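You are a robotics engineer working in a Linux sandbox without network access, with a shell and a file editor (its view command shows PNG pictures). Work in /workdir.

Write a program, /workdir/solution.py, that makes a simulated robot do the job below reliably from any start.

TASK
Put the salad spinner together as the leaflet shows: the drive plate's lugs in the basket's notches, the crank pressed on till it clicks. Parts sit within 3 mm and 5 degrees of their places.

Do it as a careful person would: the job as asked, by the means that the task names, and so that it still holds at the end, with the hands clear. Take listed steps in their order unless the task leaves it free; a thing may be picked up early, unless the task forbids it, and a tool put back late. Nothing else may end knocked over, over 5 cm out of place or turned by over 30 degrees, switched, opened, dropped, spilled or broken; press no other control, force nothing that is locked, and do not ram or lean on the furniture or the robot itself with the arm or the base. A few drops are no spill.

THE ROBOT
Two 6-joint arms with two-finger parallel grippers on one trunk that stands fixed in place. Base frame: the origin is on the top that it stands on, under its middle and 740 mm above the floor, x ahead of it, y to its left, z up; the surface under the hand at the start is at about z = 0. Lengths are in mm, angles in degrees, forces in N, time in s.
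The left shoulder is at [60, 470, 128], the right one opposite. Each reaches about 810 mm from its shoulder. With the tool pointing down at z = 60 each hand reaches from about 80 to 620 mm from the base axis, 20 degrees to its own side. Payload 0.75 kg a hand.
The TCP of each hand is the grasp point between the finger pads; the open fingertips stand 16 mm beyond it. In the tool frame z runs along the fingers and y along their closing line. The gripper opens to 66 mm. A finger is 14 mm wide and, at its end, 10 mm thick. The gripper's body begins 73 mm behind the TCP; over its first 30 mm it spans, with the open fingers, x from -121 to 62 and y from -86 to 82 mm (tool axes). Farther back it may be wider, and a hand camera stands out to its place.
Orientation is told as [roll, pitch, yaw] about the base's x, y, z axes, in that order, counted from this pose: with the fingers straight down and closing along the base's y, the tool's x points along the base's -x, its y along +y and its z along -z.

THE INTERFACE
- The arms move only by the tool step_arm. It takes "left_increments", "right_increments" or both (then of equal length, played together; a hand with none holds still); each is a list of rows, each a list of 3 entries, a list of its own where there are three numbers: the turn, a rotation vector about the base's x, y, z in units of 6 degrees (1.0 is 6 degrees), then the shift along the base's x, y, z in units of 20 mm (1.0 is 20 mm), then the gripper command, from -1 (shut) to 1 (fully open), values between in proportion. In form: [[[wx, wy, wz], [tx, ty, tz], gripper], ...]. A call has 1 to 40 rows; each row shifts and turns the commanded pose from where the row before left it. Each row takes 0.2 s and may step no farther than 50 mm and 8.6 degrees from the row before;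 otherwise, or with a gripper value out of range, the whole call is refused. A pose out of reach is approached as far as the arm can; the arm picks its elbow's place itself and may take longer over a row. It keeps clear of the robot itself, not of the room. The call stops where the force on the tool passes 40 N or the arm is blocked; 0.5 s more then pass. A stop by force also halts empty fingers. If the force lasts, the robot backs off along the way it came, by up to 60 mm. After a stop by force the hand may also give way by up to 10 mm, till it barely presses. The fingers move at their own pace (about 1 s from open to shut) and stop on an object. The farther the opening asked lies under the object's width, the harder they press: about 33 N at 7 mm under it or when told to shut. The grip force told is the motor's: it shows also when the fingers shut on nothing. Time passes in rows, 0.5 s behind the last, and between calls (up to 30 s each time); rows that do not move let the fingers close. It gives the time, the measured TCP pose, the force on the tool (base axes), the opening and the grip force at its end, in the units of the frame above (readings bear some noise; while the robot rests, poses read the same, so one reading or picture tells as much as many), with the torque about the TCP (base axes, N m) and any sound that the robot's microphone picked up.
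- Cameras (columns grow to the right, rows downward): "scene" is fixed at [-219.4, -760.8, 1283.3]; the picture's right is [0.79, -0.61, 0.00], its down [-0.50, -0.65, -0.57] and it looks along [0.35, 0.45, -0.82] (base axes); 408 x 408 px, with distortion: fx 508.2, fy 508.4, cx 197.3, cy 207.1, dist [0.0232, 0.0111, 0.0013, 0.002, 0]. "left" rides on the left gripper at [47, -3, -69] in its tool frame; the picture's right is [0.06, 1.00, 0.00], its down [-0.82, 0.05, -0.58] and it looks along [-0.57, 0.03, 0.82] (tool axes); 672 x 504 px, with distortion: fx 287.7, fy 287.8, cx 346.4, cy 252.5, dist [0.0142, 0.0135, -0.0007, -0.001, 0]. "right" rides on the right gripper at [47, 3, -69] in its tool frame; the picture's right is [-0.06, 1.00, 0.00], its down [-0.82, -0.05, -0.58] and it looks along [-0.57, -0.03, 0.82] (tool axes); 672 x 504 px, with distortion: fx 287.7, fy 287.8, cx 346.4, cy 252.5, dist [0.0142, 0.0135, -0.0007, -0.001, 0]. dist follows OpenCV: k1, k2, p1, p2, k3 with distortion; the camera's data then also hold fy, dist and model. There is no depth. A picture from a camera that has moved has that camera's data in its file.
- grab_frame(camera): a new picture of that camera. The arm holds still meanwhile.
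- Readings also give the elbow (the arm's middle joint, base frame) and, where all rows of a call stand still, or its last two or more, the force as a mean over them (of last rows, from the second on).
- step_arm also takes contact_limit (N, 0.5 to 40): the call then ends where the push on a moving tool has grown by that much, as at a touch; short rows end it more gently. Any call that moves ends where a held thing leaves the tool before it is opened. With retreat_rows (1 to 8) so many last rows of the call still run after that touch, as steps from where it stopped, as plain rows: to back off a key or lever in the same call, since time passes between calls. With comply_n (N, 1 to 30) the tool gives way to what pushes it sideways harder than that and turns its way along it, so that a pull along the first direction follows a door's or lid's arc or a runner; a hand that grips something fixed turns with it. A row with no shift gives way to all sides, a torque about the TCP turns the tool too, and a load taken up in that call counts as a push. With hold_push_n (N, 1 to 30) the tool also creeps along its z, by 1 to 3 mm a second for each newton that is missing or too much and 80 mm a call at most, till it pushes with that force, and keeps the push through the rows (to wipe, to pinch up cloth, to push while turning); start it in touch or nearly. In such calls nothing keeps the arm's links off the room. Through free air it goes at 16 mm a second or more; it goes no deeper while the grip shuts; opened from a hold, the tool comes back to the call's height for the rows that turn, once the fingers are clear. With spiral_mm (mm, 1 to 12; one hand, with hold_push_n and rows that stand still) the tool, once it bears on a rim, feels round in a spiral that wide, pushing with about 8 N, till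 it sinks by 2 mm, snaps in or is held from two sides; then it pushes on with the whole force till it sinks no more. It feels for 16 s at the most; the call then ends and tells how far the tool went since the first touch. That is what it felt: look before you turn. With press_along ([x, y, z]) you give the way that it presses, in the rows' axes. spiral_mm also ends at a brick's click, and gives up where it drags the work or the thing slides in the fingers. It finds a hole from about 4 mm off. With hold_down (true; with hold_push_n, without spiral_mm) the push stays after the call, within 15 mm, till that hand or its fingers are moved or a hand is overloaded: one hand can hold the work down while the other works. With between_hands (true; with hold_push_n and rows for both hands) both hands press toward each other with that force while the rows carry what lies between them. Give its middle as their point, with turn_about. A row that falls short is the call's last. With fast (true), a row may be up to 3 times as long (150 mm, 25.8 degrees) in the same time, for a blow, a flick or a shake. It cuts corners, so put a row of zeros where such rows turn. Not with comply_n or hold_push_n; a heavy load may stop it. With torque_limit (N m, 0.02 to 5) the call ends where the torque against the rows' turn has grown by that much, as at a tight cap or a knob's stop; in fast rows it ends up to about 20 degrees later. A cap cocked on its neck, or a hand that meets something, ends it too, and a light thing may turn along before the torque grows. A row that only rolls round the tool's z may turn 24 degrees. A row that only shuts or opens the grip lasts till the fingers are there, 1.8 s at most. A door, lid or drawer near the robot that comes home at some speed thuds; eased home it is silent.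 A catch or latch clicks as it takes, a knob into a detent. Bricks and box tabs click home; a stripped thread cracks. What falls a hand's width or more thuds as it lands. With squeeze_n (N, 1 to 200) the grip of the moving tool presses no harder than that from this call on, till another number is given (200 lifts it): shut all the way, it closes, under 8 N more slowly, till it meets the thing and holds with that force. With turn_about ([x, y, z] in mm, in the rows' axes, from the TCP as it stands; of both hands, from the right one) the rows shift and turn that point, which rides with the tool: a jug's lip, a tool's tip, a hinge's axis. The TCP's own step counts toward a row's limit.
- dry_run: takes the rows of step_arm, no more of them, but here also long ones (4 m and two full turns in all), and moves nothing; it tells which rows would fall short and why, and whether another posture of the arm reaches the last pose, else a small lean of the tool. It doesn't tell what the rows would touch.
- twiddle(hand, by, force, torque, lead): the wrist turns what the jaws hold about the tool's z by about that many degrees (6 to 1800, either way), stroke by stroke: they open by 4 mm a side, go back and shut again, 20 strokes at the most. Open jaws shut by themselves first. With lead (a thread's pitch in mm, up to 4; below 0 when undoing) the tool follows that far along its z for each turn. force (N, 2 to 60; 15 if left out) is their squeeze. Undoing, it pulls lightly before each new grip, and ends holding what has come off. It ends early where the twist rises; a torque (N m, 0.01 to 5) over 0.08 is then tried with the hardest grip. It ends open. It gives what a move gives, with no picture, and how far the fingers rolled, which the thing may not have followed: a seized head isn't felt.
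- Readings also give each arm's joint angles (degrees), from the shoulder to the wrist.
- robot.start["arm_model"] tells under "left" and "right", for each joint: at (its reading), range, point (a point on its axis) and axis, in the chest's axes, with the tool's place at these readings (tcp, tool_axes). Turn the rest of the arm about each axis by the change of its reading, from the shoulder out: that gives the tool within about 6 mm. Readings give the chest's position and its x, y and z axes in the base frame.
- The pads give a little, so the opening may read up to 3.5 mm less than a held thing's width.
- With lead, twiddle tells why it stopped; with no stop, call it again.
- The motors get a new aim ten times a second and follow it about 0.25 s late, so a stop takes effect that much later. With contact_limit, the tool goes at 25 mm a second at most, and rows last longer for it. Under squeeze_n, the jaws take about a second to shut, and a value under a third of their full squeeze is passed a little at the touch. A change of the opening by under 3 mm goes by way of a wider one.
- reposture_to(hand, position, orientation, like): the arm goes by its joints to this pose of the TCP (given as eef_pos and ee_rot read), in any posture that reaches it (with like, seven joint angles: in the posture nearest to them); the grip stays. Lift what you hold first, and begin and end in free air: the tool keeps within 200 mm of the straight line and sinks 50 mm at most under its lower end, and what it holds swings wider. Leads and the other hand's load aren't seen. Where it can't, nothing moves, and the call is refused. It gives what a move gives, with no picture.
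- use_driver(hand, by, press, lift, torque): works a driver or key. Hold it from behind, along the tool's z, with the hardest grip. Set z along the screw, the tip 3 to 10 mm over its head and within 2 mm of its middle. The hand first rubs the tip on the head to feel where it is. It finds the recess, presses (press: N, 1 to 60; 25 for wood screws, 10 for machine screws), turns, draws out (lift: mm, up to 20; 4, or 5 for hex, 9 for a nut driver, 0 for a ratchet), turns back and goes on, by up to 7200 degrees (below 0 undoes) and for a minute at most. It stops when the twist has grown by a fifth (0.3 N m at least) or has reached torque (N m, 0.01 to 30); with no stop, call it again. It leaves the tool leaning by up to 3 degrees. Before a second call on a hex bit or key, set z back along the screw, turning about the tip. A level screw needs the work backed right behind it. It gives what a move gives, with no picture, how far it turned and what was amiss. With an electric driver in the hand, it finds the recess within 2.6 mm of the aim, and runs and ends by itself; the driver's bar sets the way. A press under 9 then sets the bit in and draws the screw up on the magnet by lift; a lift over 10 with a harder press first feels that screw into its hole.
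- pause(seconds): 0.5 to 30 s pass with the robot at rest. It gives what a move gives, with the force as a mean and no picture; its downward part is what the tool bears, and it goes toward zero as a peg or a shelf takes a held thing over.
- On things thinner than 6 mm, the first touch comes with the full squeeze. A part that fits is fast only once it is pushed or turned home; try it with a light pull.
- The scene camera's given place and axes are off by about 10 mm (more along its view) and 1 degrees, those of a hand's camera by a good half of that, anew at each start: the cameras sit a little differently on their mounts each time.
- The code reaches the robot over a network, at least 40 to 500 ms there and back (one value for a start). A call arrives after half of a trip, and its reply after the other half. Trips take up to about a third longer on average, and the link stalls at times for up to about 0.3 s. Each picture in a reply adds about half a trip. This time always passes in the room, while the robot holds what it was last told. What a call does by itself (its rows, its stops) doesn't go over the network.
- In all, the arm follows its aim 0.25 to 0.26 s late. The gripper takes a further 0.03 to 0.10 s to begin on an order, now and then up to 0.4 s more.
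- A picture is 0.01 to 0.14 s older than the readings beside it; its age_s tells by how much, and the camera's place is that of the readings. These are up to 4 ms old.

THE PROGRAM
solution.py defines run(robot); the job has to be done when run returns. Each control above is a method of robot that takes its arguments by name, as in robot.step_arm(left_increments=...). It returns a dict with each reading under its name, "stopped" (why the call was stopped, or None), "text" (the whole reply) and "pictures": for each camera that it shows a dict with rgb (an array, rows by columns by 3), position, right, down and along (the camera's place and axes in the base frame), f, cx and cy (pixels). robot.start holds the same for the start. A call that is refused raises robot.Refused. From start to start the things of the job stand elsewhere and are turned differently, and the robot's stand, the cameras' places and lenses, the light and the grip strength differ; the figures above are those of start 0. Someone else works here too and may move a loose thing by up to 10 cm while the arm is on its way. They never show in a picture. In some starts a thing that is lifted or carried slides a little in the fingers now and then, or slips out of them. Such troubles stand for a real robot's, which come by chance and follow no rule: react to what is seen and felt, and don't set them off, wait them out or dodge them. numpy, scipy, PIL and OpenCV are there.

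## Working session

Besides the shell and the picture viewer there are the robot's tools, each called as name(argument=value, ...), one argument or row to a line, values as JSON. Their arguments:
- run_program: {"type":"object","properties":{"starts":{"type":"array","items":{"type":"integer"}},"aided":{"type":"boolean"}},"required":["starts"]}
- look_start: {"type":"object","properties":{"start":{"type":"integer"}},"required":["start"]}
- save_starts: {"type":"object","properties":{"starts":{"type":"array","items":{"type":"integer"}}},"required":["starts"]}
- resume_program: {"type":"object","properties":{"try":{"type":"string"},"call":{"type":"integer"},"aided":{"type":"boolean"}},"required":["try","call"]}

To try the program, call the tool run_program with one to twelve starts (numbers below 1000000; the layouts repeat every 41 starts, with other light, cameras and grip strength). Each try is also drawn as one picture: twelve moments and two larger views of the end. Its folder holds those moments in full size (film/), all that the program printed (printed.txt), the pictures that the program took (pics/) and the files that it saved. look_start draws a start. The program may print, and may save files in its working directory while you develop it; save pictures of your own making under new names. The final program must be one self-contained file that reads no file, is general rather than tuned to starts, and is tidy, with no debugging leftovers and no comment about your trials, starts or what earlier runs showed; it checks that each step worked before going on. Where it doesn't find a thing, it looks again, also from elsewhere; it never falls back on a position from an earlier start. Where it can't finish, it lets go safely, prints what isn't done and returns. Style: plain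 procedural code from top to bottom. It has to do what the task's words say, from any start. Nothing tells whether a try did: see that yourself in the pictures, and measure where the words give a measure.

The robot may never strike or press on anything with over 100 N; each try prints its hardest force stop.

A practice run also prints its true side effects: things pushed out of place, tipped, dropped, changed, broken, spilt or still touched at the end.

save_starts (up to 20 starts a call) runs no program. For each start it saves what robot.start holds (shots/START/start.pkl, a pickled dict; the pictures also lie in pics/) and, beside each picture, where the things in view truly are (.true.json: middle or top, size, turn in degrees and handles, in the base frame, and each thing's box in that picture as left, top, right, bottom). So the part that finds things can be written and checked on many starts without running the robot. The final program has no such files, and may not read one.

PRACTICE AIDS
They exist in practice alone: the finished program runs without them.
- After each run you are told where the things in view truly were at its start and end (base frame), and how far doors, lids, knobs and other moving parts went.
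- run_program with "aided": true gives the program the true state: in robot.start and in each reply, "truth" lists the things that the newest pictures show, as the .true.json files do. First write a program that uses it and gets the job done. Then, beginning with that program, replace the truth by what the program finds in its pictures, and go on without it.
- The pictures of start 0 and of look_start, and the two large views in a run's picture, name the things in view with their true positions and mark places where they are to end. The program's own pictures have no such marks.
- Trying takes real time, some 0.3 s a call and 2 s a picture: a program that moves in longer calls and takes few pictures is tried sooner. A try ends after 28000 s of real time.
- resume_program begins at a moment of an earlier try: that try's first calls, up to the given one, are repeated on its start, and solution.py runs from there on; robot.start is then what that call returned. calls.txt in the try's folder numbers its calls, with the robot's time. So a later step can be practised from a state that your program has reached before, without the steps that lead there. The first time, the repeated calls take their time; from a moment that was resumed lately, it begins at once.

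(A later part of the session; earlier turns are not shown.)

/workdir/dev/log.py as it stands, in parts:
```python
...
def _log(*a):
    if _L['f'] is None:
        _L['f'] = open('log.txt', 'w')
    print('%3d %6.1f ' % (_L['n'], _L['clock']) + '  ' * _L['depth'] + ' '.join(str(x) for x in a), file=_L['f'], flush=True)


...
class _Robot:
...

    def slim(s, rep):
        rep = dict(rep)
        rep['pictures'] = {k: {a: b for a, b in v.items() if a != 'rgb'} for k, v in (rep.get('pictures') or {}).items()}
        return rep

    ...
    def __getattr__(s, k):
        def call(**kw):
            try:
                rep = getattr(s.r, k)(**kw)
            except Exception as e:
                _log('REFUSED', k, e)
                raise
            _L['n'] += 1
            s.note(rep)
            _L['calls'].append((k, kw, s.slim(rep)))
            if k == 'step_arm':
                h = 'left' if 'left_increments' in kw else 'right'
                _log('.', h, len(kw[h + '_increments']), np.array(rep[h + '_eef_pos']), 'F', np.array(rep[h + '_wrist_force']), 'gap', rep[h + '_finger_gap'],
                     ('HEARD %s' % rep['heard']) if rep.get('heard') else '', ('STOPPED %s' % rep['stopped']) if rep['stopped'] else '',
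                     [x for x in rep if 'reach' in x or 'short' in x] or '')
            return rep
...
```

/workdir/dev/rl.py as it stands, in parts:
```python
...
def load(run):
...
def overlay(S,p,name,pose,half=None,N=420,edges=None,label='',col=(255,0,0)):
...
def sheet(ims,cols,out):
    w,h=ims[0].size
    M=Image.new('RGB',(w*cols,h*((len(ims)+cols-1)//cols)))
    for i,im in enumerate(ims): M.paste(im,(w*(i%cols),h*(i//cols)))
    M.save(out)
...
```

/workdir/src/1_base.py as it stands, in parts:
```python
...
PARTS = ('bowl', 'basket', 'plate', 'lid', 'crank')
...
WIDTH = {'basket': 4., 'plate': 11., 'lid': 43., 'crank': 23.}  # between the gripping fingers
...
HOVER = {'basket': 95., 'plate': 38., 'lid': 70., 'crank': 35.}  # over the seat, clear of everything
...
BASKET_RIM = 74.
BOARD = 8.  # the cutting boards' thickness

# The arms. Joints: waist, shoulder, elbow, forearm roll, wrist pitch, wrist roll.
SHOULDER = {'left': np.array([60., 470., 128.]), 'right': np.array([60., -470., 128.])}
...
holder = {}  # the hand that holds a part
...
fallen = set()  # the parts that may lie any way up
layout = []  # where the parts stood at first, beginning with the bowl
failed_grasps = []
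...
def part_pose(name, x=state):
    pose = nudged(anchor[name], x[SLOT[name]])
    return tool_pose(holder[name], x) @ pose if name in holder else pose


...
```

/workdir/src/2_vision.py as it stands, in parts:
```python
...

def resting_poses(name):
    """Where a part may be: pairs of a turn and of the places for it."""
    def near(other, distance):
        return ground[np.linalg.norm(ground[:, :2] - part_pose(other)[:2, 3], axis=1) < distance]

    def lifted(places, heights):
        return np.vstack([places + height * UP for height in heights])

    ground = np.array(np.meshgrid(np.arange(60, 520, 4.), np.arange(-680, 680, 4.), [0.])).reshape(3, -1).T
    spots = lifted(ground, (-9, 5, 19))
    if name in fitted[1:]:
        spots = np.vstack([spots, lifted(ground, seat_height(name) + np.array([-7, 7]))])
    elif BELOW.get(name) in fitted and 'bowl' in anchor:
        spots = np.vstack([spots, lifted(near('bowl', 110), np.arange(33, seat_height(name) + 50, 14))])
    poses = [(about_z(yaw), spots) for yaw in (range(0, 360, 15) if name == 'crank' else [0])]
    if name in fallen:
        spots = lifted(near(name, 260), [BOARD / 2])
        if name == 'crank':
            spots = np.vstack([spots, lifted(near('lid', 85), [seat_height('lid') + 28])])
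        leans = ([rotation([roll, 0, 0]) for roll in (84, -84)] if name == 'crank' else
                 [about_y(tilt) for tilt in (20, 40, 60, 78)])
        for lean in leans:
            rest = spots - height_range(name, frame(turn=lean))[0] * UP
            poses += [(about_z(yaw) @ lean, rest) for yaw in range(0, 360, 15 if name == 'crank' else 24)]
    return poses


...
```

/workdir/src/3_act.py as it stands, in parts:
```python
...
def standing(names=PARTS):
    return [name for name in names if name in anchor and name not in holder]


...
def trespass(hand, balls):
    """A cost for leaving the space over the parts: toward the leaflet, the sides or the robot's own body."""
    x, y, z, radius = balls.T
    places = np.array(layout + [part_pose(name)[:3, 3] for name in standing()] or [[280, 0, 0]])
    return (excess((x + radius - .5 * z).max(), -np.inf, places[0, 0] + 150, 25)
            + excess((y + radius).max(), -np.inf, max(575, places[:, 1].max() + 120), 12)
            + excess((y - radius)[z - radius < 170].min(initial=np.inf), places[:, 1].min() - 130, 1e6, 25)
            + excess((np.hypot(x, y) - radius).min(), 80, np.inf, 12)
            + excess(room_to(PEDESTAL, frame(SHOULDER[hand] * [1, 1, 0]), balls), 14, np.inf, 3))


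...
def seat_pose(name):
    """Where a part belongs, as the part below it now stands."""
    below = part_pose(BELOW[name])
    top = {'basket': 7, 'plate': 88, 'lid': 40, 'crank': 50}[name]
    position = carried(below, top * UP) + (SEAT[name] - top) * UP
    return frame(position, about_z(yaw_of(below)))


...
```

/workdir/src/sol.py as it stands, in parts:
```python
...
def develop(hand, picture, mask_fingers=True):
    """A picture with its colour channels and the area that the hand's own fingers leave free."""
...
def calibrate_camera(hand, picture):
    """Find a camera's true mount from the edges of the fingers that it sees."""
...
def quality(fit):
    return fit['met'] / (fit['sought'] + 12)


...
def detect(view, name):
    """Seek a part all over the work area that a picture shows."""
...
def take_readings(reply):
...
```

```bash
    for share in np.linspace(0, 1, int(max(lengths[-1] / 22, abs(last - first) / 5)) + 2)[1:]:
        point = np.array([np.interp(share * lengths[-1], lengths, values) for values in np.transpose(corners)])
        path.append(tool_for(name, frame(point), heading_at(point) + first + share * (last - first)))
    return follow(robot, hand, path) and name in holder


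def look_at_load(robot, name):
    """Measure anew how the held part sits in the fingers, as it may have slid."""
    loosen(name, spread([1, .3, 1], [1, 2.5, 1]))
    return glance(robot, holder[name], [name])


def set_down(robot, name, plan):
    """Take the held part to the plan's free spot and leave it there."""
    hand = holder[name]
    if carry(robot, name, plan):
        look_at_load(robot, name)
        move(robot, hand, [tool_for(name, plan['goal'], plan['last_heading'])], 12)
    if name in holder:
        release(robot, name)


def put_back(robot, name, plan):
    """Set the held part down on the nearest free spot, after it could not be fitted."""
    hand, here = holder[name], part_pose(name)
    spots = free_spots(name) or [frame(np.r_[here[:2, 3], BOARD])]
    relative = plan['last_heading'] - bearing(plan['goal'][:3, 3] - SHOULDER[hand])
    plans = [dict(goal=spot, last_heading=bearing(spot[:3, 3] - SHOULDER[hand]) + share * wrapped(relative))
             for spot in spots for share in (0, 1)]
    set_down(robot, name, min(plans, key=lambda other: apart(here, other['goal']) / 100 + pose_cost(
        hand, tool_for(name, other['goal'], other['last_heading']), [name], [arm_now(OTHER[hand])])))


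def over_seat(name, plan, height):
    return tool_for(name, raised(seat_pose(name), height), plan['last_heading'], name == 'plate')


def seat_holds(robot, name, plan):
    """Whether the watching camera still finds the seat where it was planned, as far as it is in view."""
    glance(robot, OTHER[plan['hand']], [name, BELOW[name]], [BELOW[name]])
    centre_stack()
    return BELOW[name] not in missing and apart(seat_pose(name), plan['goal']) < 35


def align(robot, name, plan, height, tolerance):
    """Hold the part level over its seat, as both cameras see it."""
    hand = plan['hand']
    for turn in range(6):
        allowed = tolerance * (1 + turn / 3)
        if not settle(robot, hand, over_seat(name, plan, height), 25 if height == HOVER[name] else 15, allowed * .8):
            return False
        if name not in holder:
            return False
        seen = look_at_load(robot, name)
        if height == HOVER[name] or name == 'crank':
            if not seat_holds(robot, name, plan):
                return False
        seen |= glance(robot, OTHER[hand], [name])
        twist = difference(over_seat(name, plan, height), tool_pose(hand))[3:]
        if seen and apart(part_pose(name), seat_pose(name)) < allowed and np.linalg.norm(twist) < 1.5 + turn / 3:
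            return True
    return False


def press(robot, plan):
    """Press the crank down its shaft till it clicks; give up where it stands on the shaft's end."""
    events.discard('click')
    for height in (8, -4, -10, -16, -22):
        finished = move(robot, plan['hand'], [over_seat('crank', plan, height)], 4, pressing=True)
        if 'click' in events or 'crank' not in holder or not finished:
            break
        if height < 0 and part_pose('crank')[2, 3] > seat_pose('crank')[2, 3] + 11:
            break
    return 'click' in events


def lower(robot, name, plan):
    """Ease a part from over its seat down onto it."""
    if name == 'lid':
        settle(robot, plan['hand'], over_seat(name, plan, 16), 6, 2.5)
    if name in holder:
        move(robot, plan['hand'], [over_seat(name, plan, LET_GO[name])], 4, pressing=True)
    return True


def place(robot, name, plan):
    """Bring the held part over its seat and put it on; False where that could not be done."""
    if not carry(robot, name, plan, RADIUS[name] + 110, plan['goal'][2, 3] + HOVER[name]):
        return False
    look_at_load(robot, name)
    for _ in range(3):
        if not (name in holder and seat_holds(robot, name, plan) and align(robot, name, plan, HOVER[name], 3)):
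            break
        if align(robot, name, plan, ENTRY[name], 1.1):
            if press(robot, plan) if name == 'crank' else lower(robot, name, plan):
                return True
    return False


# ----------------------------------------------------------------- the job

def attempt(robot, name):
    """Take one go at a part: fit it, or set it down where it can be fitted from. False if nothing can be done."""
    if name in missing and not locate(robot, name):
        return False
    if is_seated(name):
        fitted.append(name)
        print(f'The {name} is in place.')
        return True
    if BELOW[name] in missing and not is_on_stack(name) and not locate(robot, BELOW[name]):
        return False
    centre_stack()
    start, seat = grasp_costs(name, part_pose(name), 90), grasp_costs(name, seat_pose(name), HOVER[name])
    plan = dict(cost=np.inf) if is_on_stack(name) else plan_carry(name, start, seat, name != 'plate')
    relay = plan_relay(name, start, seat) if plan['cost'] > 8 else dict(cost=np.inf)
    if min(plan['cost'], relay['cost']) > 120:
        print(f'The {name} lies where no hand can take it.')
        return False
    if relay['cost'] + 6 < plan['cost']:
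        plan = relay
        park(robot, OTHER[plan['hand']])
        if pick(robot, name, plan):
            set_down(robot, name, plan)
    elif watch(robot, name, plan) and pick(robot, name, plan):
        placed = place(robot, name, plan)
        if name in holder and placed:
            release(robot, name)
        elif name in holder:
            put_back(robot, name, plan)
    else:
        return True
    if name in missing:
        withdraw(robot, plan['hand'], 66)
    elif not glance(robot, OTHER[plan['hand']], [name]) | glance(robot, plan['hand'], [name]):
        missing.add(name)
    return True


def run(robot):
    take_readings(robot.start)
    for hand in HANDS:
        lag[hand], grip_order[hand] = np.zeros(6), 1.
        calibrate_camera(hand, robot.start['pictures'][hand])
    for hand in HANDS:
        view = develop(hand, robot.start['pictures'][hand])
        for name in PARTS:
            recognise(view, name, name in missing)
    survey(robot)
    if 'bowl' not in missing or locate(robot, 'bowl'):
        layout.extend(part_pose(name)[:3, 3] for name in standing())
        for _ in range(40):
            if len(fitted) == len(PARTS) or not attempt(robot, PARTS[len(fitted)]):
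                break
    for hand in HANDS:
        park(robot, hand)
    if len(fitted) < len(PARTS):
        print('Not done:', ', '.join(PARTS[len(fitted):]))
EOF
sed -i 's/^import cv2$/from itertools import product\n\nimport cv2/' src/1_base.py
python3 - <<'EOF'
p='/workdir/dev/log.py'; s=open(p).read()
s=s.replace("for _n in 'survey locate watch pick place release carry align install park withdraw set_down relay fit_on press inspect'.split():","for _n in 'survey locate watch pick place release carry align attempt park set_down put_back press lower'.split():")
s=s.replace("_wrap('plan_carry', _strs, lambda r, *a, **k: str({x: (round(float(y), 1) if not isinstance(y, str) else y) for x, y in r.items() if np.isscalar(y)}))",
"""def _plan(r):
    return 'PLAN ' + ' '.join('%s=%s' % (x, round(float(y), 1) if not isinstance(y, str) else y) for x, y in r.items() if np.isscalar(y)) + (' goal ' + _p(r['goal']) if 'goal' in r else '')
_wrap('close_in', lambda robot, name, plan: _plan(plan), lambda r, *a: str(r))
_wrap('plan_relay', _strs, lambda r, *a: _plan(r))""")
s=s.replace("""    if name in anchor:
        e = expected(hand, name)[0]
""","""    if name not in missing:
        e, sl = expected(hand, name)
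        m = difference(seen, e)
""").replace("surprise(hand, name, seen, noise))","m @ np.linalg.solve(sl @ covariance @ sl.T + noise, m))")
s=s.replace("_wrap('is_seated', lambda n: n + ' ' + _p(part_pose(n)) + ' seat ' + _p(seat_pose(n)) + ' ' + _t(n) + ' below ' + _t(BELOW[n]), lambda r, *a: str(r))",
"_wrap('is_seated', lambda n: '', lambda r, n: '%s %s ' % (r, n) + _p(part_pose(n)) + ' seat ' + _p(seat_pose(n)) + ' ' + _t(n) + ' below ' + _t(BELOW[n]))")
s=s.replace("        _log(name, show(*a, **k))\n","        if show(*a, **k):\n            _log(name, show(*a, **k))\n")
open(p,'w').write(s)
EOF
dev/build.sh && timeout 550 python3 dev/t_start.py 0 1 2 3 4 5 6 7 8 9 16 18 19 21 24
```

```text
built
0 cal 1 0.3 cal 1 0.3 | bow 0.87(83)  bas 0.84(181)  cra 0.37(77) FALSE  | bow 0.84(145)  pla 0.88(88)  lid 0.87(118)  cra 0.60(74) FALSE   6.6s
1 cal 1 0.2 cal 1 0.1 | bow 0.90(143)  | bow 0.84(209)  pla 0.88(88)  lid 0.86(90)  cra 0.53(78) FALSE   6.9s
2 cal 1 0.3 cal 1 0.2 | bow 0.88(156)  bas 0.88(341)  cra 0.82(92)  | bow 0.88(134)  pla 0.90(106)  lid 0.84(84)  cra 0.44(76) FALSE   6.4s
3 cal 1 0.3 cal 1 0.3 | bow 0.86(135)  bas 0.87(346)  pla 0.46(92) FALSE  lid 0.42(151) FALSE  cra 0.81(73)  | bow 0.88(101)  pla 0.40(90) FALSE   7.2s
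4 cal 1 0.2 cal 1 0.2 | bow 0.86(111)  bas 0.83(293)  pla 0.40(55) FALSE  cra 0.46(60) FALSE  | bow 0.86(177)  pla 0.91(121)  lid 0.84(80)   6.3s
5 cal 1 0.3 cal 1 0.2 | bow 0.80(254)  bas 0.89(335)  lid 0.47(255) FALSE  cra 0.79(97)  | bow 0.93(209)  pla 0.87(80)  lid 0.91(152)   6.1s
6 cal 1 0.2 cal 1 0.2 | bow 0.85(139)  |  8.4s
7 cal 1 0.3 cal 1 0.3 | bow 0.89(226)  bas 0.88(226)  cra 0.81(83)  | bow 0.82(220)  bas 0.73(85)  pla 0.92(140)  lid 0.88(115)  cra 0.45(90) FALSE   5.9s
8 cal 1 0.3 cal 1 0.2 | bow 0.89(191)  | bow 0.94(205)  pla 0.88(89)   7.5s
9 cal 1 0.3 cal 1 0.3 | bow 0.83(217)  bas 0.84(121)  cra 0.81(72)  | bow 0.93(167)  pla 0.38(57) FALSE  lid 0.93(207)  cra 0.38(75) FALSE   6.8s
16 cal 1 0.3 cal 1 0.3 | bow 0.84(179)  bas 0.88(359)  lid 0.39(237) FALSE  | bow 0.88(170)  pla 0.89(97)  lid 0.90(190)   7.2s
18 cal 1 0.2 cal 1 0.2 | bow 0.81(131)  bas 0.70(173)  cra 0.80(73)  | bow 0.82(158)  pla 0.88(89)  lid 0.86(101)   6.4s
19 cal 1 0.3 cal 1 0.4 | bow 0.91(187)  | bow 0.90(181)  lid 0.83(76)   7.5s
21 cal 1 0.3 cal 1 0.3 | bow 0.85(187)  bas 0.91(331)  cra 0.82(89)  |  6.3s
24 cal 1 0.2 cal 1 0.2 | bow 0.83(120)  cra 0.52(74) FALSE  | pla 0.87(79)  cra 0.47(75) FALSE   8.8s
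```

```bash
cd /workdir && cat > dev/t_false.py <<'EOF'
import sys,pickle,importlib
sys.path.insert(0,'/workdir/dev')
from rl import *
import sol as S
ims=[]
for a in sys.argv[2:]:
    k,h=a.split(':')
    importlib.reload(S)
    s=pickle.load(open(f'shots/{k}/start.pkl','rb')); S.take_readings(s)
    for g in S.HANDS: S.calibrate_camera(g,s['pictures'][g])
    v=S.develop(h,s['pictures'][h]); f=S.detect(v,sys.argv[1])
    if f: ims.append(overlay(S,s['pictures'][h],sys.argv[1],f['pose'],N=300,label='%s %.2f'%(a,S.quality(f))))
sheet(ims,4,'/tmp/a.png')
EOF
python3 dev/t_false.py crank 0:right 1:right 24:left 24:right 4:left 7:right 2:left 5:left
```

```text
(no output)
```

View /tmp/a.png

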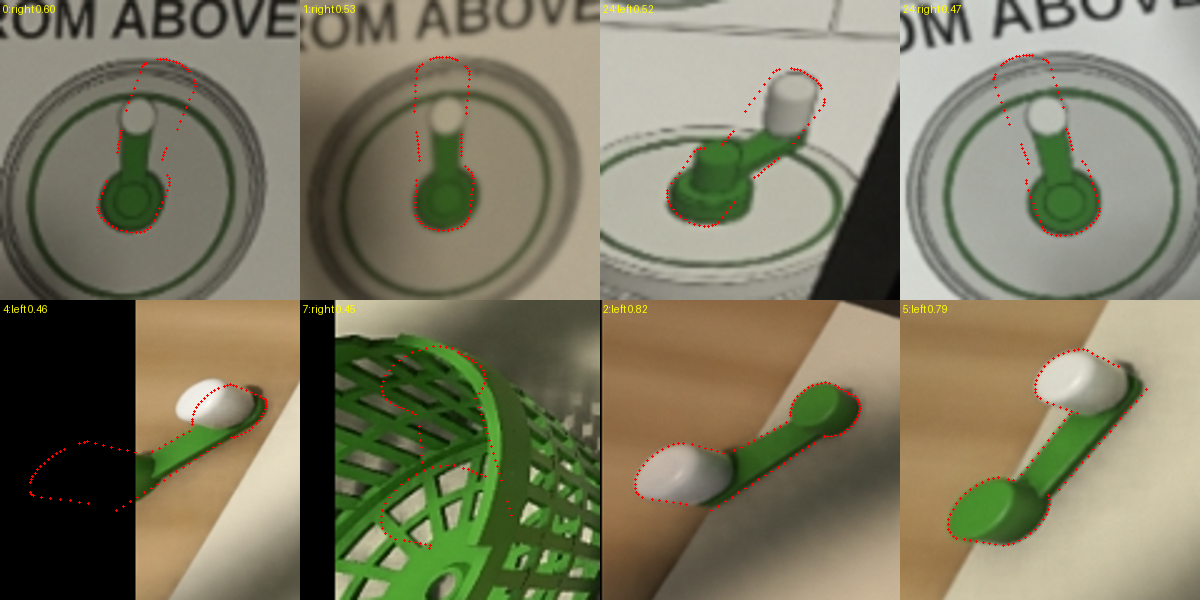

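```bash
cd /workdir && python3 - <<'EOF'
def sub(s,a,b):
    assert s.count(a)==1,(a,s.count(a))
    return s.replace(a,b)
p='/workdir/src/2_vision.py'; s=open(p).read()
s=sub(s,"""    spots = lifted(ground, (-9, 5, 19))
""","""    if 'bowl' in anchor and name != 'bowl':  # leave out what the leaflet with its drawings covers
        x, y, _ = (ground - first_places()[0]).T
        ground = ground[(x < LEAFLET + 15) | (np.abs(y) > 260)]
    spots = lifted(ground, (-9, 5, 19))
""")
s=sub(s,'''def resting_poses(name):''','''def first_places():
    """Where the parts stood at first, beginning with the bowl, as far as that is known."""
    return layout or [part_pose(name)[:3, 3] for name in PARTS if name in anchor] or [np.array([280., 0, 0])]


def resting_poses(name):''')
open(p,'w').write(s)
p='/workdir/src/1_base.py'; s=open(p).read()
s=sub(s,"""BOARD = 8.  # the cutting boards' thickness
""","""BOARD = 8.  # the cutting boards' thickness
LEAFLET = 150.  # about so far behind the bowl's middle begins the leaflet, which leans back
""")
s=sub(s,"layout = []  # where the parts stood at first, beginning with the bowl","layout = []  # where the survey found the parts")
open(p,'w').write(s)
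p='/workdir/src/3_act.py'; s=open(p).read()
s=sub(s,"np.array(layout + [part_pose(name)[:3, 3] for name in standing()] or [[280, 0, 0]])","np.array(first_places() + [part_pose(name)[:3, 3] for name in standing()])")
s=sub(s,"places[0, 0] + 150, 25","places[0, 0] + LEAFLET, 25")
open(p,'w').write(s)
p='/workdir/dev/log.py'; s=open(p).read()
s=sub(s,"""            try:
                rep = getattr(s.r, k)(**kw)
""","""            try:
                kw, drop = s.provoke(k, kw)
                rep = getattr(s.r, k)(**kw)
                if drop:
                    _log('PROVOKED DROP', drop)
                    key = next(iter(kw))
                    s.r.step_arm(**{key: [[[0, 0, 0], [0, 0, 0], min(1, (WIDTH[drop] + 14) / 33 - 1)]]})
                    rep = s.r.step_arm(**{key: [[[0, 0, 0], [0, 0, 0], -1]]})
                    rep['stopped'] = 'the held thing left the tool'
""")
s=sub(s,"""    def slim(s, rep):""","""    def provoke(s, k, kw):
        if not hasattr(s, 'drops'):
            rng = np.random.default_rng(int(abs(s.start['left_eef_pos'][0] * 1000 + s.start['right_eef_pos'][1] * 10)))
            s.drops = {n: (rng.uniform(.4, .95), 999) if rng.random() < _RISE else (.8, rng.uniform(20, 170)) for n in _DROPS}
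        for n, h in holder.items():
            if k == 'step_arm' and n in s.drops and h + '_increments' in kw:
                rows, P, seat = kw[h + '_increments'], part_pose(n)[:3, 3].copy(), seat_pose(n)[:3, 3]
                for i, row in enumerate(rows):
                    P += 20 * np.array(row[1])
                    if P[2] > s.drops[n][0] * (seat[2] + HOVER[n]) and np.linalg.norm((P - seat)[:2]) < s.drops[n][1]:
                        _log('dropping', n, 'at', P - seat * [1, 1, 0])
                        del s.drops[n]
                        return {h + '_increments': rows[:i + 1]}, n
        return kw, None

    def slim(s, rep):""")
open(p,'w').write(s)
EOF
cat > dev/build.sh <<'EOF'
#!/bin/bash
# build.sh [final | drops [share of drops during the rise]]
cd /workdir
cat src/1_base.py src/2_vision.py src/3_act.py > src/sol.py
if [ "$1" = final ]; then cp src/sol.py solution.py; else (cat src/sol.py; echo; echo "_DROPS, _RISE = '$1'.split(), ${2:-0.3}"; cat dev/log.py) > solution.py; fi
python3 -c "import solution" && rm -rf __pycache__ && echo built
EOF
dev/build.sh
```

```text
built
```

run_program(
  starts=[24,5,21,1],
  aided=true,
)

```text
start 24: the program crashed; ended at 61 s after 22 calls; force stops 0; side effects: spinner basket is still touched; picture: runs/019_start24/film.png
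truly, at the start (base frame, mm): spinner bowl middle [235.0, 63.0, 43.0], turned -85.0 degrees; spinner basket middle [153.0, 260.0, 51.0], turned -88.0 degrees; drive plate middle [268.0, -139.0, 31.0], turned -103.0 degrees; spinner lid middle [283.0, -383.0, 29.0], turned 72.0 degrees; spinner crank middle [189.0, 402.0, 27.0], turned -168.0 degrees; salad spinner leaflet middle [528.0, 77.0, 133.0], turned -85.0 degrees; blue cutting board middle [273.0, -249.0, 4.0], turned -93.0 degrees; cream cutting board middle [261.0, 331.0, 4.0], turned -88.0 degrees
truly, at the end (base frame, mm): spinner bowl middle [235.0, 63.0, 43.0], turned -85.0 degrees; spinner basket middle [152.0, 258.0, 51.0], turned -87.0 degrees; drive plate middle [268.0, -139.0, 31.0], turned -103.0 degrees; spinner lid middle [283.0, -383.0, 29.0], turned 72.0 degrees; spinner crank middle [189.0, 402.0, 27.0], turned -168.0 degrees; cream cutting board middle [261.0, 331.0, 4.0], turned -88.0 degrees; blue cutting board middle [273.0, -249.0, 4.0], turned -93.0 degrees; salad spinner leaflet middle [528.0, 77.0, 133.0], turned -85.0 degrees; grater crank middle [206.0, -545.0, 12.0], turned 162.0 degrees
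Traceback (most recent call last):
  File "solution.py", line 1599, in run
    _run(_Robot(robot))
    ~~~~^^^^^^^^^^^^^^^
  File "solution.py", line 1430, in run
    if len(fitted) == len(PARTS) or not attempt(robot, PARTS[len(fitted)]):
                                        ~~~~~~~^^^^^^^^^^^^^^^^^^^^^^^^^^^
  File "solution.py", line 1533, in g
    r = f(*a, **k)
  File "solution.py", line 1402, in attempt
    elif watch(robot, name, plan) and pick(robot, name, plan):
                                      ~~~~^^^^^^^^^^^^^^^^^^^
  File "solution.py", line 1533, in g
    r = f(*a, **k)
  File "solution.py", line 1214, in pick
    move(robot, hand, [raised(tool_pose(hand), 25)], 12)
    ~~~~^^^^^^^^^^^^^^^^^^^^^^^^^^^^^^^^^^^^^^^^^^^^^^^^
  File "solution.py", line 1025, in move
    return follow(robot, hand, [step for pair in zip(starts, poses) for step in line(*pair, pace)], pressing)
  File "solution.py", line 1001, in follow
    finished = send(robot, hand, rows + [np.zeros(6)] * 2)
  File "solution.py", line 979, in send
    reply = robot.step_arm(**{hand + '_increments': [
  File "solution.py", line 1501, in call
    kw, drop = s.provoke(k, kw)
               ~~~~~~~~~^^^^^^^
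  File "solution.py", line 1477, in provoke
    if k == 'step_arm' and n in s.drops and h + '_increments' in kw:
                           ^^^^^^^^^^^^
TypeError: argument of type 'function' is not iterable

start 5: the program crashed; ended at 66 s after 23 calls; force stops 0; side effects: spinner basket is still touched; picture: runs/019_start5/film.png
truly, at the start (base frame, mm): spinner bowl middle [298.0, 110.0, 43.0], turned -83.0 degrees; spinner basket middle [323.0, 314.0, 52.0], turned 176.0 degrees; drive plate middle [211.0, -98.0, 31.0], turned 0.0 degrees; spinner lid middle [230.0, -320.0, 28.0], turned 157.0 degrees; spinner crank middle [279.0, 526.0, 27.0], turned -107.0 degrees; blue cutting board middle [310.0, -195.0, 4.0], turned -90.0 degrees; cream cutting board middle [304.0, 393.0, 4.0], turned -88.0 degrees; salad spinner leaflet middle [560.0, 168.0, 133.0], turned -84.0 degrees
truly, at the end (base frame, mm): spinner bowl middle [298.0, 110.0, 43.0], turned -83.0 degrees; spinner basket middle [327.0, 309.0, 53.0], turned -180.0 degrees; drive plate middle [211.0, -98.0, 31.0], turned 0.0 degrees; spinner lid middle [230.0, -320.0, 28.0], turned 157.0 degrees; spinner crank middle [279.0, 526.0, 27.0], turned -107.0 degrees; cream cutting board middle [304.0, 393.0, 4.0], turned -88.0 degrees; blue cutting board middle [310.0, -195.0, 4.0], turned -90.0 degrees; salad spinner leaflet middle [560.0, 168.0, 133.0], turned -84.0 degrees
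Traceback (most recent call last):
  File "solution.py", line 1599, in run
    _run(_Robot(robot))
    ~~~~^^^^^^^^^^^^^^^
  File "solution.py", line 1430, in run
    if len(fitted) == len(PARTS) or not attempt(robot, PARTS[len(fitted)]):
                                        ~~~~~~~^^^^^^^^^^^^^^^^^^^^^^^^^^^
  File "solution.py", line 1533, in g
    r = f(*a, **k)
  File "solution.py", line 1402, in attempt
    elif watch(robot, name, plan) and pick(robot, name, plan):
                                      ~~~~^^^^^^^^^^^^^^^^^^^
  File "solution.py", line 1533, in g
    r = f(*a, **k)
  File "solution.py", line 1214, in pick
    move(robot, hand, [raised(tool_pose(hand), 25)], 12)
    ~~~~^^^^^^^^^^^^^^^^^^^^^^^^^^^^^^^^^^^^^^^^^^^^^^^^
  File "solution.py", line 1025, in move
    return follow(robot, hand, [step for pair in zip(starts, poses) for step in line(*pair, pace)], pressing)
  File "solution.py", line 1001, in follow
    finished = send(robot, hand, rows + [np.zeros(6)] * 2)
  File "solution.py", line 979, in send
    reply = robot.step_arm(**{hand + '_increments': [
  File "solution.py", line 1501, in call
    kw, drop = s.provoke(k, kw)
               ~~~~~~~~~^^^^^^^
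  File "solution.py", line 1477, in provoke
    if k == 'step_arm' and n in s.drops and h + '_increments' in kw:
                           ^^^^^^^^^^^^
TypeError: argument of type 'function' is not iterable

start 21: the program crashed; ended at 60 s after 22 calls; force stops 0; side effects: spinner basket is still touched; picture: runs/019_start21/film.png
truly, at the start (base frame, mm): spinner bowl middle [290.0, 222.0, 43.0], turned -91.0 degrees; spinner basket middle [256.0, 403.0, 52.0], turned -92.0 degrees; drive plate middle [291.0, 23.0, 31.0], turned -97.0 degrees; spinner lid middle [226.0, -225.0, 27.0], turned 66.0 degrees; spinner crank middle [391.0, 419.0, 27.0], turned -47.0 degrees; grater housing middle [370.0, -410.0, 76.0], turned -90.0 degrees; cheese grater leaflet middle [594.0, -540.0, 133.0], turned -90.0 degrees; grater crank middle [256.0, -395.0, 12.0], turned 162.0 degrees; cheddar cube middle [360.0, -655.0, 24.0], turned -82.0 degrees; small cheese slab middle [360.0, -655.0, 3.0], turned -90.0 degrees; cream cutting board middle [310.0, 480.0, 4.0], turned -90.0 degrees; salad spinner leaflet middle [609.0, 233.0, 133.0], turned -101.0 degrees; blue cutting board middle [306.0, -86.0, 4.0], turned -87.0 degrees
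truly, at the end (base frame, mm): spinner bowl middle [290.0, 222.0, 43.0], turned -91.0 degrees; spinner basket middle [257.0, 401.0, 52.0], turned -91.0 degrees; drive plate middle [291.0, 23.0, 31.0], turned -97.0 degrees; spinner lid middle [226.0, -225.0, 27.0], turned 66.0 degrees; spinner crank middle [391.0, 419.0, 27.0], turned -47.0 degrees; cream cutting board middle [310.0, 480.0, 4.0], turned -90.0 degrees; blue cutting board middle [306.0, -86.0, 4.0], turned -87.0 degrees; salad spinner leaflet middle [609.0, 233.0, 133.0], turned -101.0 degrees
Traceback (most recent call last):
  File "solution.py", line 1599, in run
    _run(_Robot(robot))
    ~~~~^^^^^^^^^^^^^^^
  File "solution.py", line 1430, in run
    if len(fitted) == len(PARTS) or not attempt(robot, PARTS[len(fitted)]):
                                        ~~~~~~~^^^^^^^^^^^^^^^^^^^^^^^^^^^
  File "solution.py", line 1533, in g
    r = f(*a, **k)
  File "solution.py", line 1402, in attempt
    elif watch(robot, name, plan) and pick(robot, name, plan):
                                      ~~~~^^^^^^^^^^^^^^^^^^^
  File "solution.py", line 1533, in g
    r = f(*a, **k)
  File "solution.py", line 1214, in pick
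    move(robot, hand, [raised(tool_pose(hand), 25)], 12)
    ~~~~^^^^^^^^^^^^^^^^^^^^^^^^^^^^^^^^^^^^^^^^^^^^^^^^
  File "solution.py", line 1025, in move
    return follow(robot, hand, [step for pair in zip(starts, poses) for step in line(*pair, pace)], pressing)
  File "solution.py", line 1001, in follow
    finished = send(robot, hand, rows + [np.zeros(6)] * 2)
  File "solution.py", line 979, in send
    reply = robot.step_arm(**{hand + '_increments': [
  File "solution.py", line 1501, in call
    kw, drop = s.provoke(k, kw)
               ~~~~~~~~~^^^^^^^
  File "solution.py", line 1477, in provoke
    if k == 'step_arm' and n in s.drops and h + '_increments' in kw:
                           ^^^^^^^^^^^^
TypeError: argument of type 'function' is not iterable

start 1: the program crashed; ended at 59 s after 22 calls; force stops 0; side effects: spinner basket is still touched; picture: runs/019_start1/film.png
truly, at the start (base frame, mm): spinner bowl middle [274.0, 22.0, 43.0], turned -92.0 degrees; spinner basket middle [152.0, 258.0, 52.0], turned -9.0 degrees; drive plate middle [239.0, -195.0, 31.0], turned -102.0 degrees; spinner lid middle [300.0, -433.0, 28.0], turned -18.0 degrees; spinner crank middle [231.0, 440.0, 27.0], turned -129.0 degrees; cream cutting board middle [242.0, 293.0, 4.0], turned -92.0 degrees; salad spinner leaflet middle [513.0, -16.0, 133.0], turned -84.0 degrees; blue cutting board middle [246.0, -305.0, 4.0], turned -92.0 degrees
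truly, at the end (base frame, mm): spinner bowl middle [274.0, 22.0, 43.0], turned -92.0 degrees; spinner basket middle [153.0, 253.0, 52.0], turned -5.0 degrees; drive plate middle [239.0, -195.0, 31.0], turned -102.0 degrees; spinner lid middle [300.0, -433.0, 28.0], turned -18.0 degrees; spinner crank middle [231.0, 440.0, 27.0], turned -129.0 degrees; cream cutting board middle [242.0, 293.0, 4.0], turned -92.0 degrees; blue cutting board middle [246.0, -305.0, 4.0], turned -92.0 degrees; salad spinner leaflet middle [513.0, -16.0, 133.0], turned -84.0 degrees
Traceback (most recent call last):
  File "solution.py", line 1599, in run
    _run(_Robot(robot))
    ~~~~^^^^^^^^^^^^^^^
  File "solution.py", line 1430, in run
    if len(fitted) == len(PARTS) or not attempt(robot, PARTS[len(fitted)]):
                                        ~~~~~~~^^^^^^^^^^^^^^^^^^^^^^^^^^^
  File "solution.py", line 1533, in g
    r = f(*a, **k)
  File "solution.py", line 1402, in attempt
    elif watch(robot, name, plan) and pick(robot, name, plan):
                                      ~~~~^^^^^^^^^^^^^^^^^^^
  File "solution.py", line 1533, in g
    r = f(*a, **k)
  File "solution.py", line 1214, in pick
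    move(robot, hand, [raised(tool_pose(hand), 25)], 12)
    ~~~~^^^^^^^^^^^^^^^^^^^^^^^^^^^^^^^^^^^^^^^^^^^^^^^^
  File "solution.py", line 1025, in move
    return follow(robot, hand, [step for pair in zip(starts, poses) for step in line(*pair, pace)], pressing)
  File "solution.py", line 1001, in follow
    finished = send(robot, hand, rows + [np.zeros(6)] * 2)
  File "solution.py", line 979, in send
    reply = robot.step_arm(**{hand + '_increments': [
  File "solution.py", line 1501, in call
    kw, drop = s.provoke(k, kw)
               ~~~~~~~~~^^^^^^^
  File "solution.py", line 1477, in provoke
    if k == 'step_arm' and n in s.drops and h + '_increments' in kw:
                           ^^^^^^^^^^^^
TypeError: argument of type 'function' is not iterable
```

```bash
cd /workdir; ls; ls dev src runs | head -100; wc -l src/*.py; cat dev/build.sh; cat dev/log.py
```

```text
dev
pics
runs
shots
solution.py
src
start0
dev:
base0.py
build.sh
crop.py
dry.py
eA.py
eB.py
eC.py
eD.py
eE.py
eF.py
fing.pkl
fing.py
fr1.py
fr2.py
kerr.py
kin.py
lg.sh
log.py
m1.py
m2.py
mont.py
moved.py
o_basket.pkl
o_bowl.pkl
o_crank.pkl
o_lid.pkl
o_plate.pkl
rl.py
src_v1
sum.py
t.py
t_false.py
t_start.py
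v0.py
v1.py
v2.py

runs:
002_start1
004_start0
005_start0
005_start3
007_start12
007_start2
007_start3
007_start5
008_start3
009_start2
009_start3
010_start2
011_start2
012_start2
013_start2
014_start2
015_start2
016_start2
017_start0
017_start1
017_start16
017_start21
017_start24
017_start3
017_start5
017_start9
018_start24
019_start1
019_start21
019_start24
019_start5

src:
1_base.py
2_vision.py
3_act.py
sol.py
   304 src/1_base.py
   503 src/2_vision.py
   628 src/3_act.py
  1435 src/sol.py
  2870 total
#!/bin/bash
# build.sh [final | drops [share of drops during the rise]]
cd /workdir
cat src/1_base.py src/2_vision.py src/3_act.py > src/sol.py
if [ "$1" = final ]; then cp src/sol.py solution.py; else (cat src/sol.py; echo; echo "_DROPS, _RISE = '$1'.split(), ${2:-0.3}"; cat dev/log.py) > solution.py; fi
python3 -c "import solution" && rm -rf __pycache__ && echo built


# ======================================================= development logging
import pickle as _pk, time as _time, traceback as _tb
np.set_printoptions(precision=1, suppress=True, linewidth=200)
_L = dict(n=0, depth=0, clock=0, truth={}, calls=[], fits=[], f=None)


def _log(*a):
    if _L['f'] is None:
        _L['f'] = open('log.txt', 'w')
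    print('%3d %6.1f ' % (_L['n'], _L['clock']) + '  ' * _L['depth'] + ' '.join(str(x) for x in a), file=_L['f'], flush=True)


def _p(P):
    return '(%.1f %.1f %.1f y%.1f t%.1f)' % (*P[:3, 3], yaw_of(P), tilt_of(P))


def _t(name):
    t = _L['truth'].get(name)
    if not t:
        return ''
    c = np.array(t['centre'][:2])
    if name == 'crank':
        c = c - 27.5 * about_z(t['yaw'] + 90)[:2, 0]
    return 'TRUE(%.0f %.0f %.0f y%.0f t%.0f)' % (*c, t['foot_top_z'][0], t['yaw'], t['tilt'])


class _Robot:
    def __init__(s, r):
        s.r, s.start, s.Refused = r, r.start, r.Refused
        s.note(r.start)
        _L['calls'].append(('start', {}, s.slim(r.start)))

    def provoke(s, k, kw):
        if not hasattr(s, 'drops'):
            rng = np.random.default_rng(int(abs(s.start['left_eef_pos'][0] * 1000 + s.start['right_eef_pos'][1] * 10)))
            s.drops = {n: (rng.uniform(.4, .95), 999) if rng.random() < _RISE else (.8, rng.uniform(20, 170)) for n in _DROPS}
        for n, h in holder.items():
            if k == 'step_arm' and n in s.drops and h + '_increments' in kw:
                rows, P, seat = kw[h + '_increments'], part_pose(n)[:3, 3].copy(), seat_pose(n)[:3, 3]
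                for i, row in enumerate(rows):
                    P += 20 * np.array(row[1])
                    if P[2] > s.drops[n][0] * (seat[2] + HOVER[n]) and np.linalg.norm((P - seat)[:2]) < s.drops[n][1]:
                        _log('dropping', n, 'at', P - seat * [1, 1, 0])
                        del s.drops[n]
                        return {h + '_increments': rows[:i + 1]}, n
        return kw, None

    def slim(s, rep):
        rep = dict(rep)
        rep['pictures'] = {k: {a: b for a, b in v.items() if a != 'rgb'} for k, v in (rep.get('pictures') or {}).items()}
        return rep

    def note(s, rep):
        _L['clock'] = rep.get('clock', _L['clock'])
        for t in rep.get('truth') or []:
            if isinstance(t, dict) and 'grater' not in t['name']:
                _L['truth'][t['name'].split()[-1]] = t

    def __getattr__(s, k):
        def call(**kw):
            try:
                kw, drop = s.provoke(k, kw)
                rep = getattr(s.r, k)(**kw)
                if drop:
                    _log('PROVOKED DROP', drop)
                    key = next(iter(kw))
                    s.r.step_arm(**{key: [[[0, 0, 0], [0, 0, 0], min(1, (WIDTH[drop] + 14) / 33 - 1)]]})
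                    rep = s.r.step_arm(**{key: [[[0, 0, 0], [0, 0, 0], -1]]})
                    rep['stopped'] = 'the held thing left the tool'
            except Exception as e:
                _log('REFUSED', k, e)
                raise
            _L['n'] += 1
            s.note(rep)
            _L['calls'].append((k, kw, s.slim(rep)))
            if k == 'step_arm':
                h = 'left' if 'left_increments' in kw else 'right'
                _log('.', h, len(kw[h + '_increments']), np.array(rep[h + '_eef_pos']), 'F', np.array(rep[h + '_wrist_force']), 'gap', rep[h + '_finger_gap'],
                     ('HEARD %s' % rep['heard']) if rep.get('heard') else '', ('STOPPED %s' % rep['stopped']) if rep['stopped'] else '',
                     [x for x in rep if 'reach' in x or 'short' in x] or '')
            return rep
        return call


def _wrap(name, show=lambda *a, **k: '', after=lambda r, *a, **k: ''):
    f = globals()[name]

    def g(*a, **k):
        if show(*a, **k):
            _log(name, show(*a, **k))
        _L['depth'] += 1
        t0 = _time.process_time()
        try:
            r = f(*a, **k)
        finally:
            _L['depth'] -= 1
        x = after(r, *a, **k)
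        if x:
            _log('<', name, x, 'cpu %.1f' % (_time.process_time() - t0))
        return r
    globals()[name] = g


def _strs(*a, **k):
    return ' '.join(str(x) for x in a if isinstance(x, (str, int, float)))


for _n in 'survey locate watch pick place release carry align attempt park set_down put_back press lower'.split():
    if _n in globals():
        _wrap(_n, _strs, lambda r, *a, **k: 'None' if r is None else str(r))
def _plan(r):
    return 'PLAN ' + ' '.join('%s=%s' % (x, round(float(y), 1) if not isinstance(y, str) else y) for x, y in r.items() if np.isscalar(y)) + (' goal ' + _p(r['goal']) if 'goal' in r else '')
_wrap('close_in', lambda robot, name, plan: _plan(plan), lambda r, *a: str(r))
_wrap('plan_relay', _strs, lambda r, *a: _plan(r))
_wrap('is_seated', lambda n: '', lambda r, n: '%s %s ' % (r, n) + _p(part_pose(n)) + ' seat ' + _p(seat_pose(n)) + ' ' + _t(n) + ' below ' + _t(BELOW[n]))
_track, _detect, _recognise, _fuse = track, detect, recognise, fuse


def track(view, name, guess, doubt):
    fit = _track(view, name, guess, doubt)
    if not _L.get('in'):
        _L['last'] = 'track %.2f/%d' % (quality(fit), fit['sought'])
        _L['fits'].append((_L['n'], view['hand'], name, guess, fit['pose'], quality(fit)))
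    return fit


def detect(view, name):
    _L['in'] = 1
    fit = _detect(view, name)
    _L['in'] = 0
    if fit is not None:
        _L['last'] += ' detect %.2f/%d' % (quality(fit), fit['sought'])
        _L['fits'].append((_L['n'], view['hand'], name, None, fit['pose'], quality(fit)))
    return fit


def fuse(hand, name, seen, noise):
    if name not in missing:
        e, sl = expected(hand, name)
        m = difference(seen, e)
        d = difference(camera_pose(hand) @ seen, camera_pose(hand) @ e)
        _L['last'] += ' miss %s chi %.0f' % (d, m @ np.linalg.solve(sl @ covariance @ sl.T + noise, m))
    _fuse(hand, name, seen, noise)


def recognise(view, name, *a, **k):
    _L['last'] = ''
    t0 = _time.process_time()
    r = _recognise(view, name, *a, **k)
    if r or _L['last']:
        _log('SEE' if r else 'not', view['hand'], name, _L['last'], _p(part_pose(name)) if r else '', _t(name), '%.1fs' % (_time.process_time() - t0))
    return r


_run = run


def run(robot):
    try:
        _run(_Robot(robot))
    except Exception:
        _log(_tb.format_exc())
        raise
    finally:
        for h in HANDS:
            _log(h, 'errors', state[SLOT[h]])
        for n in anchor:
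            _log('END', n, _p(part_pose(n)), _t(n))
        _log('cpu', _time.process_time())
        _pk.dump((_L['calls'], _L['fits'], mount, told_mount), open('calls.pkl', 'wb'))
```

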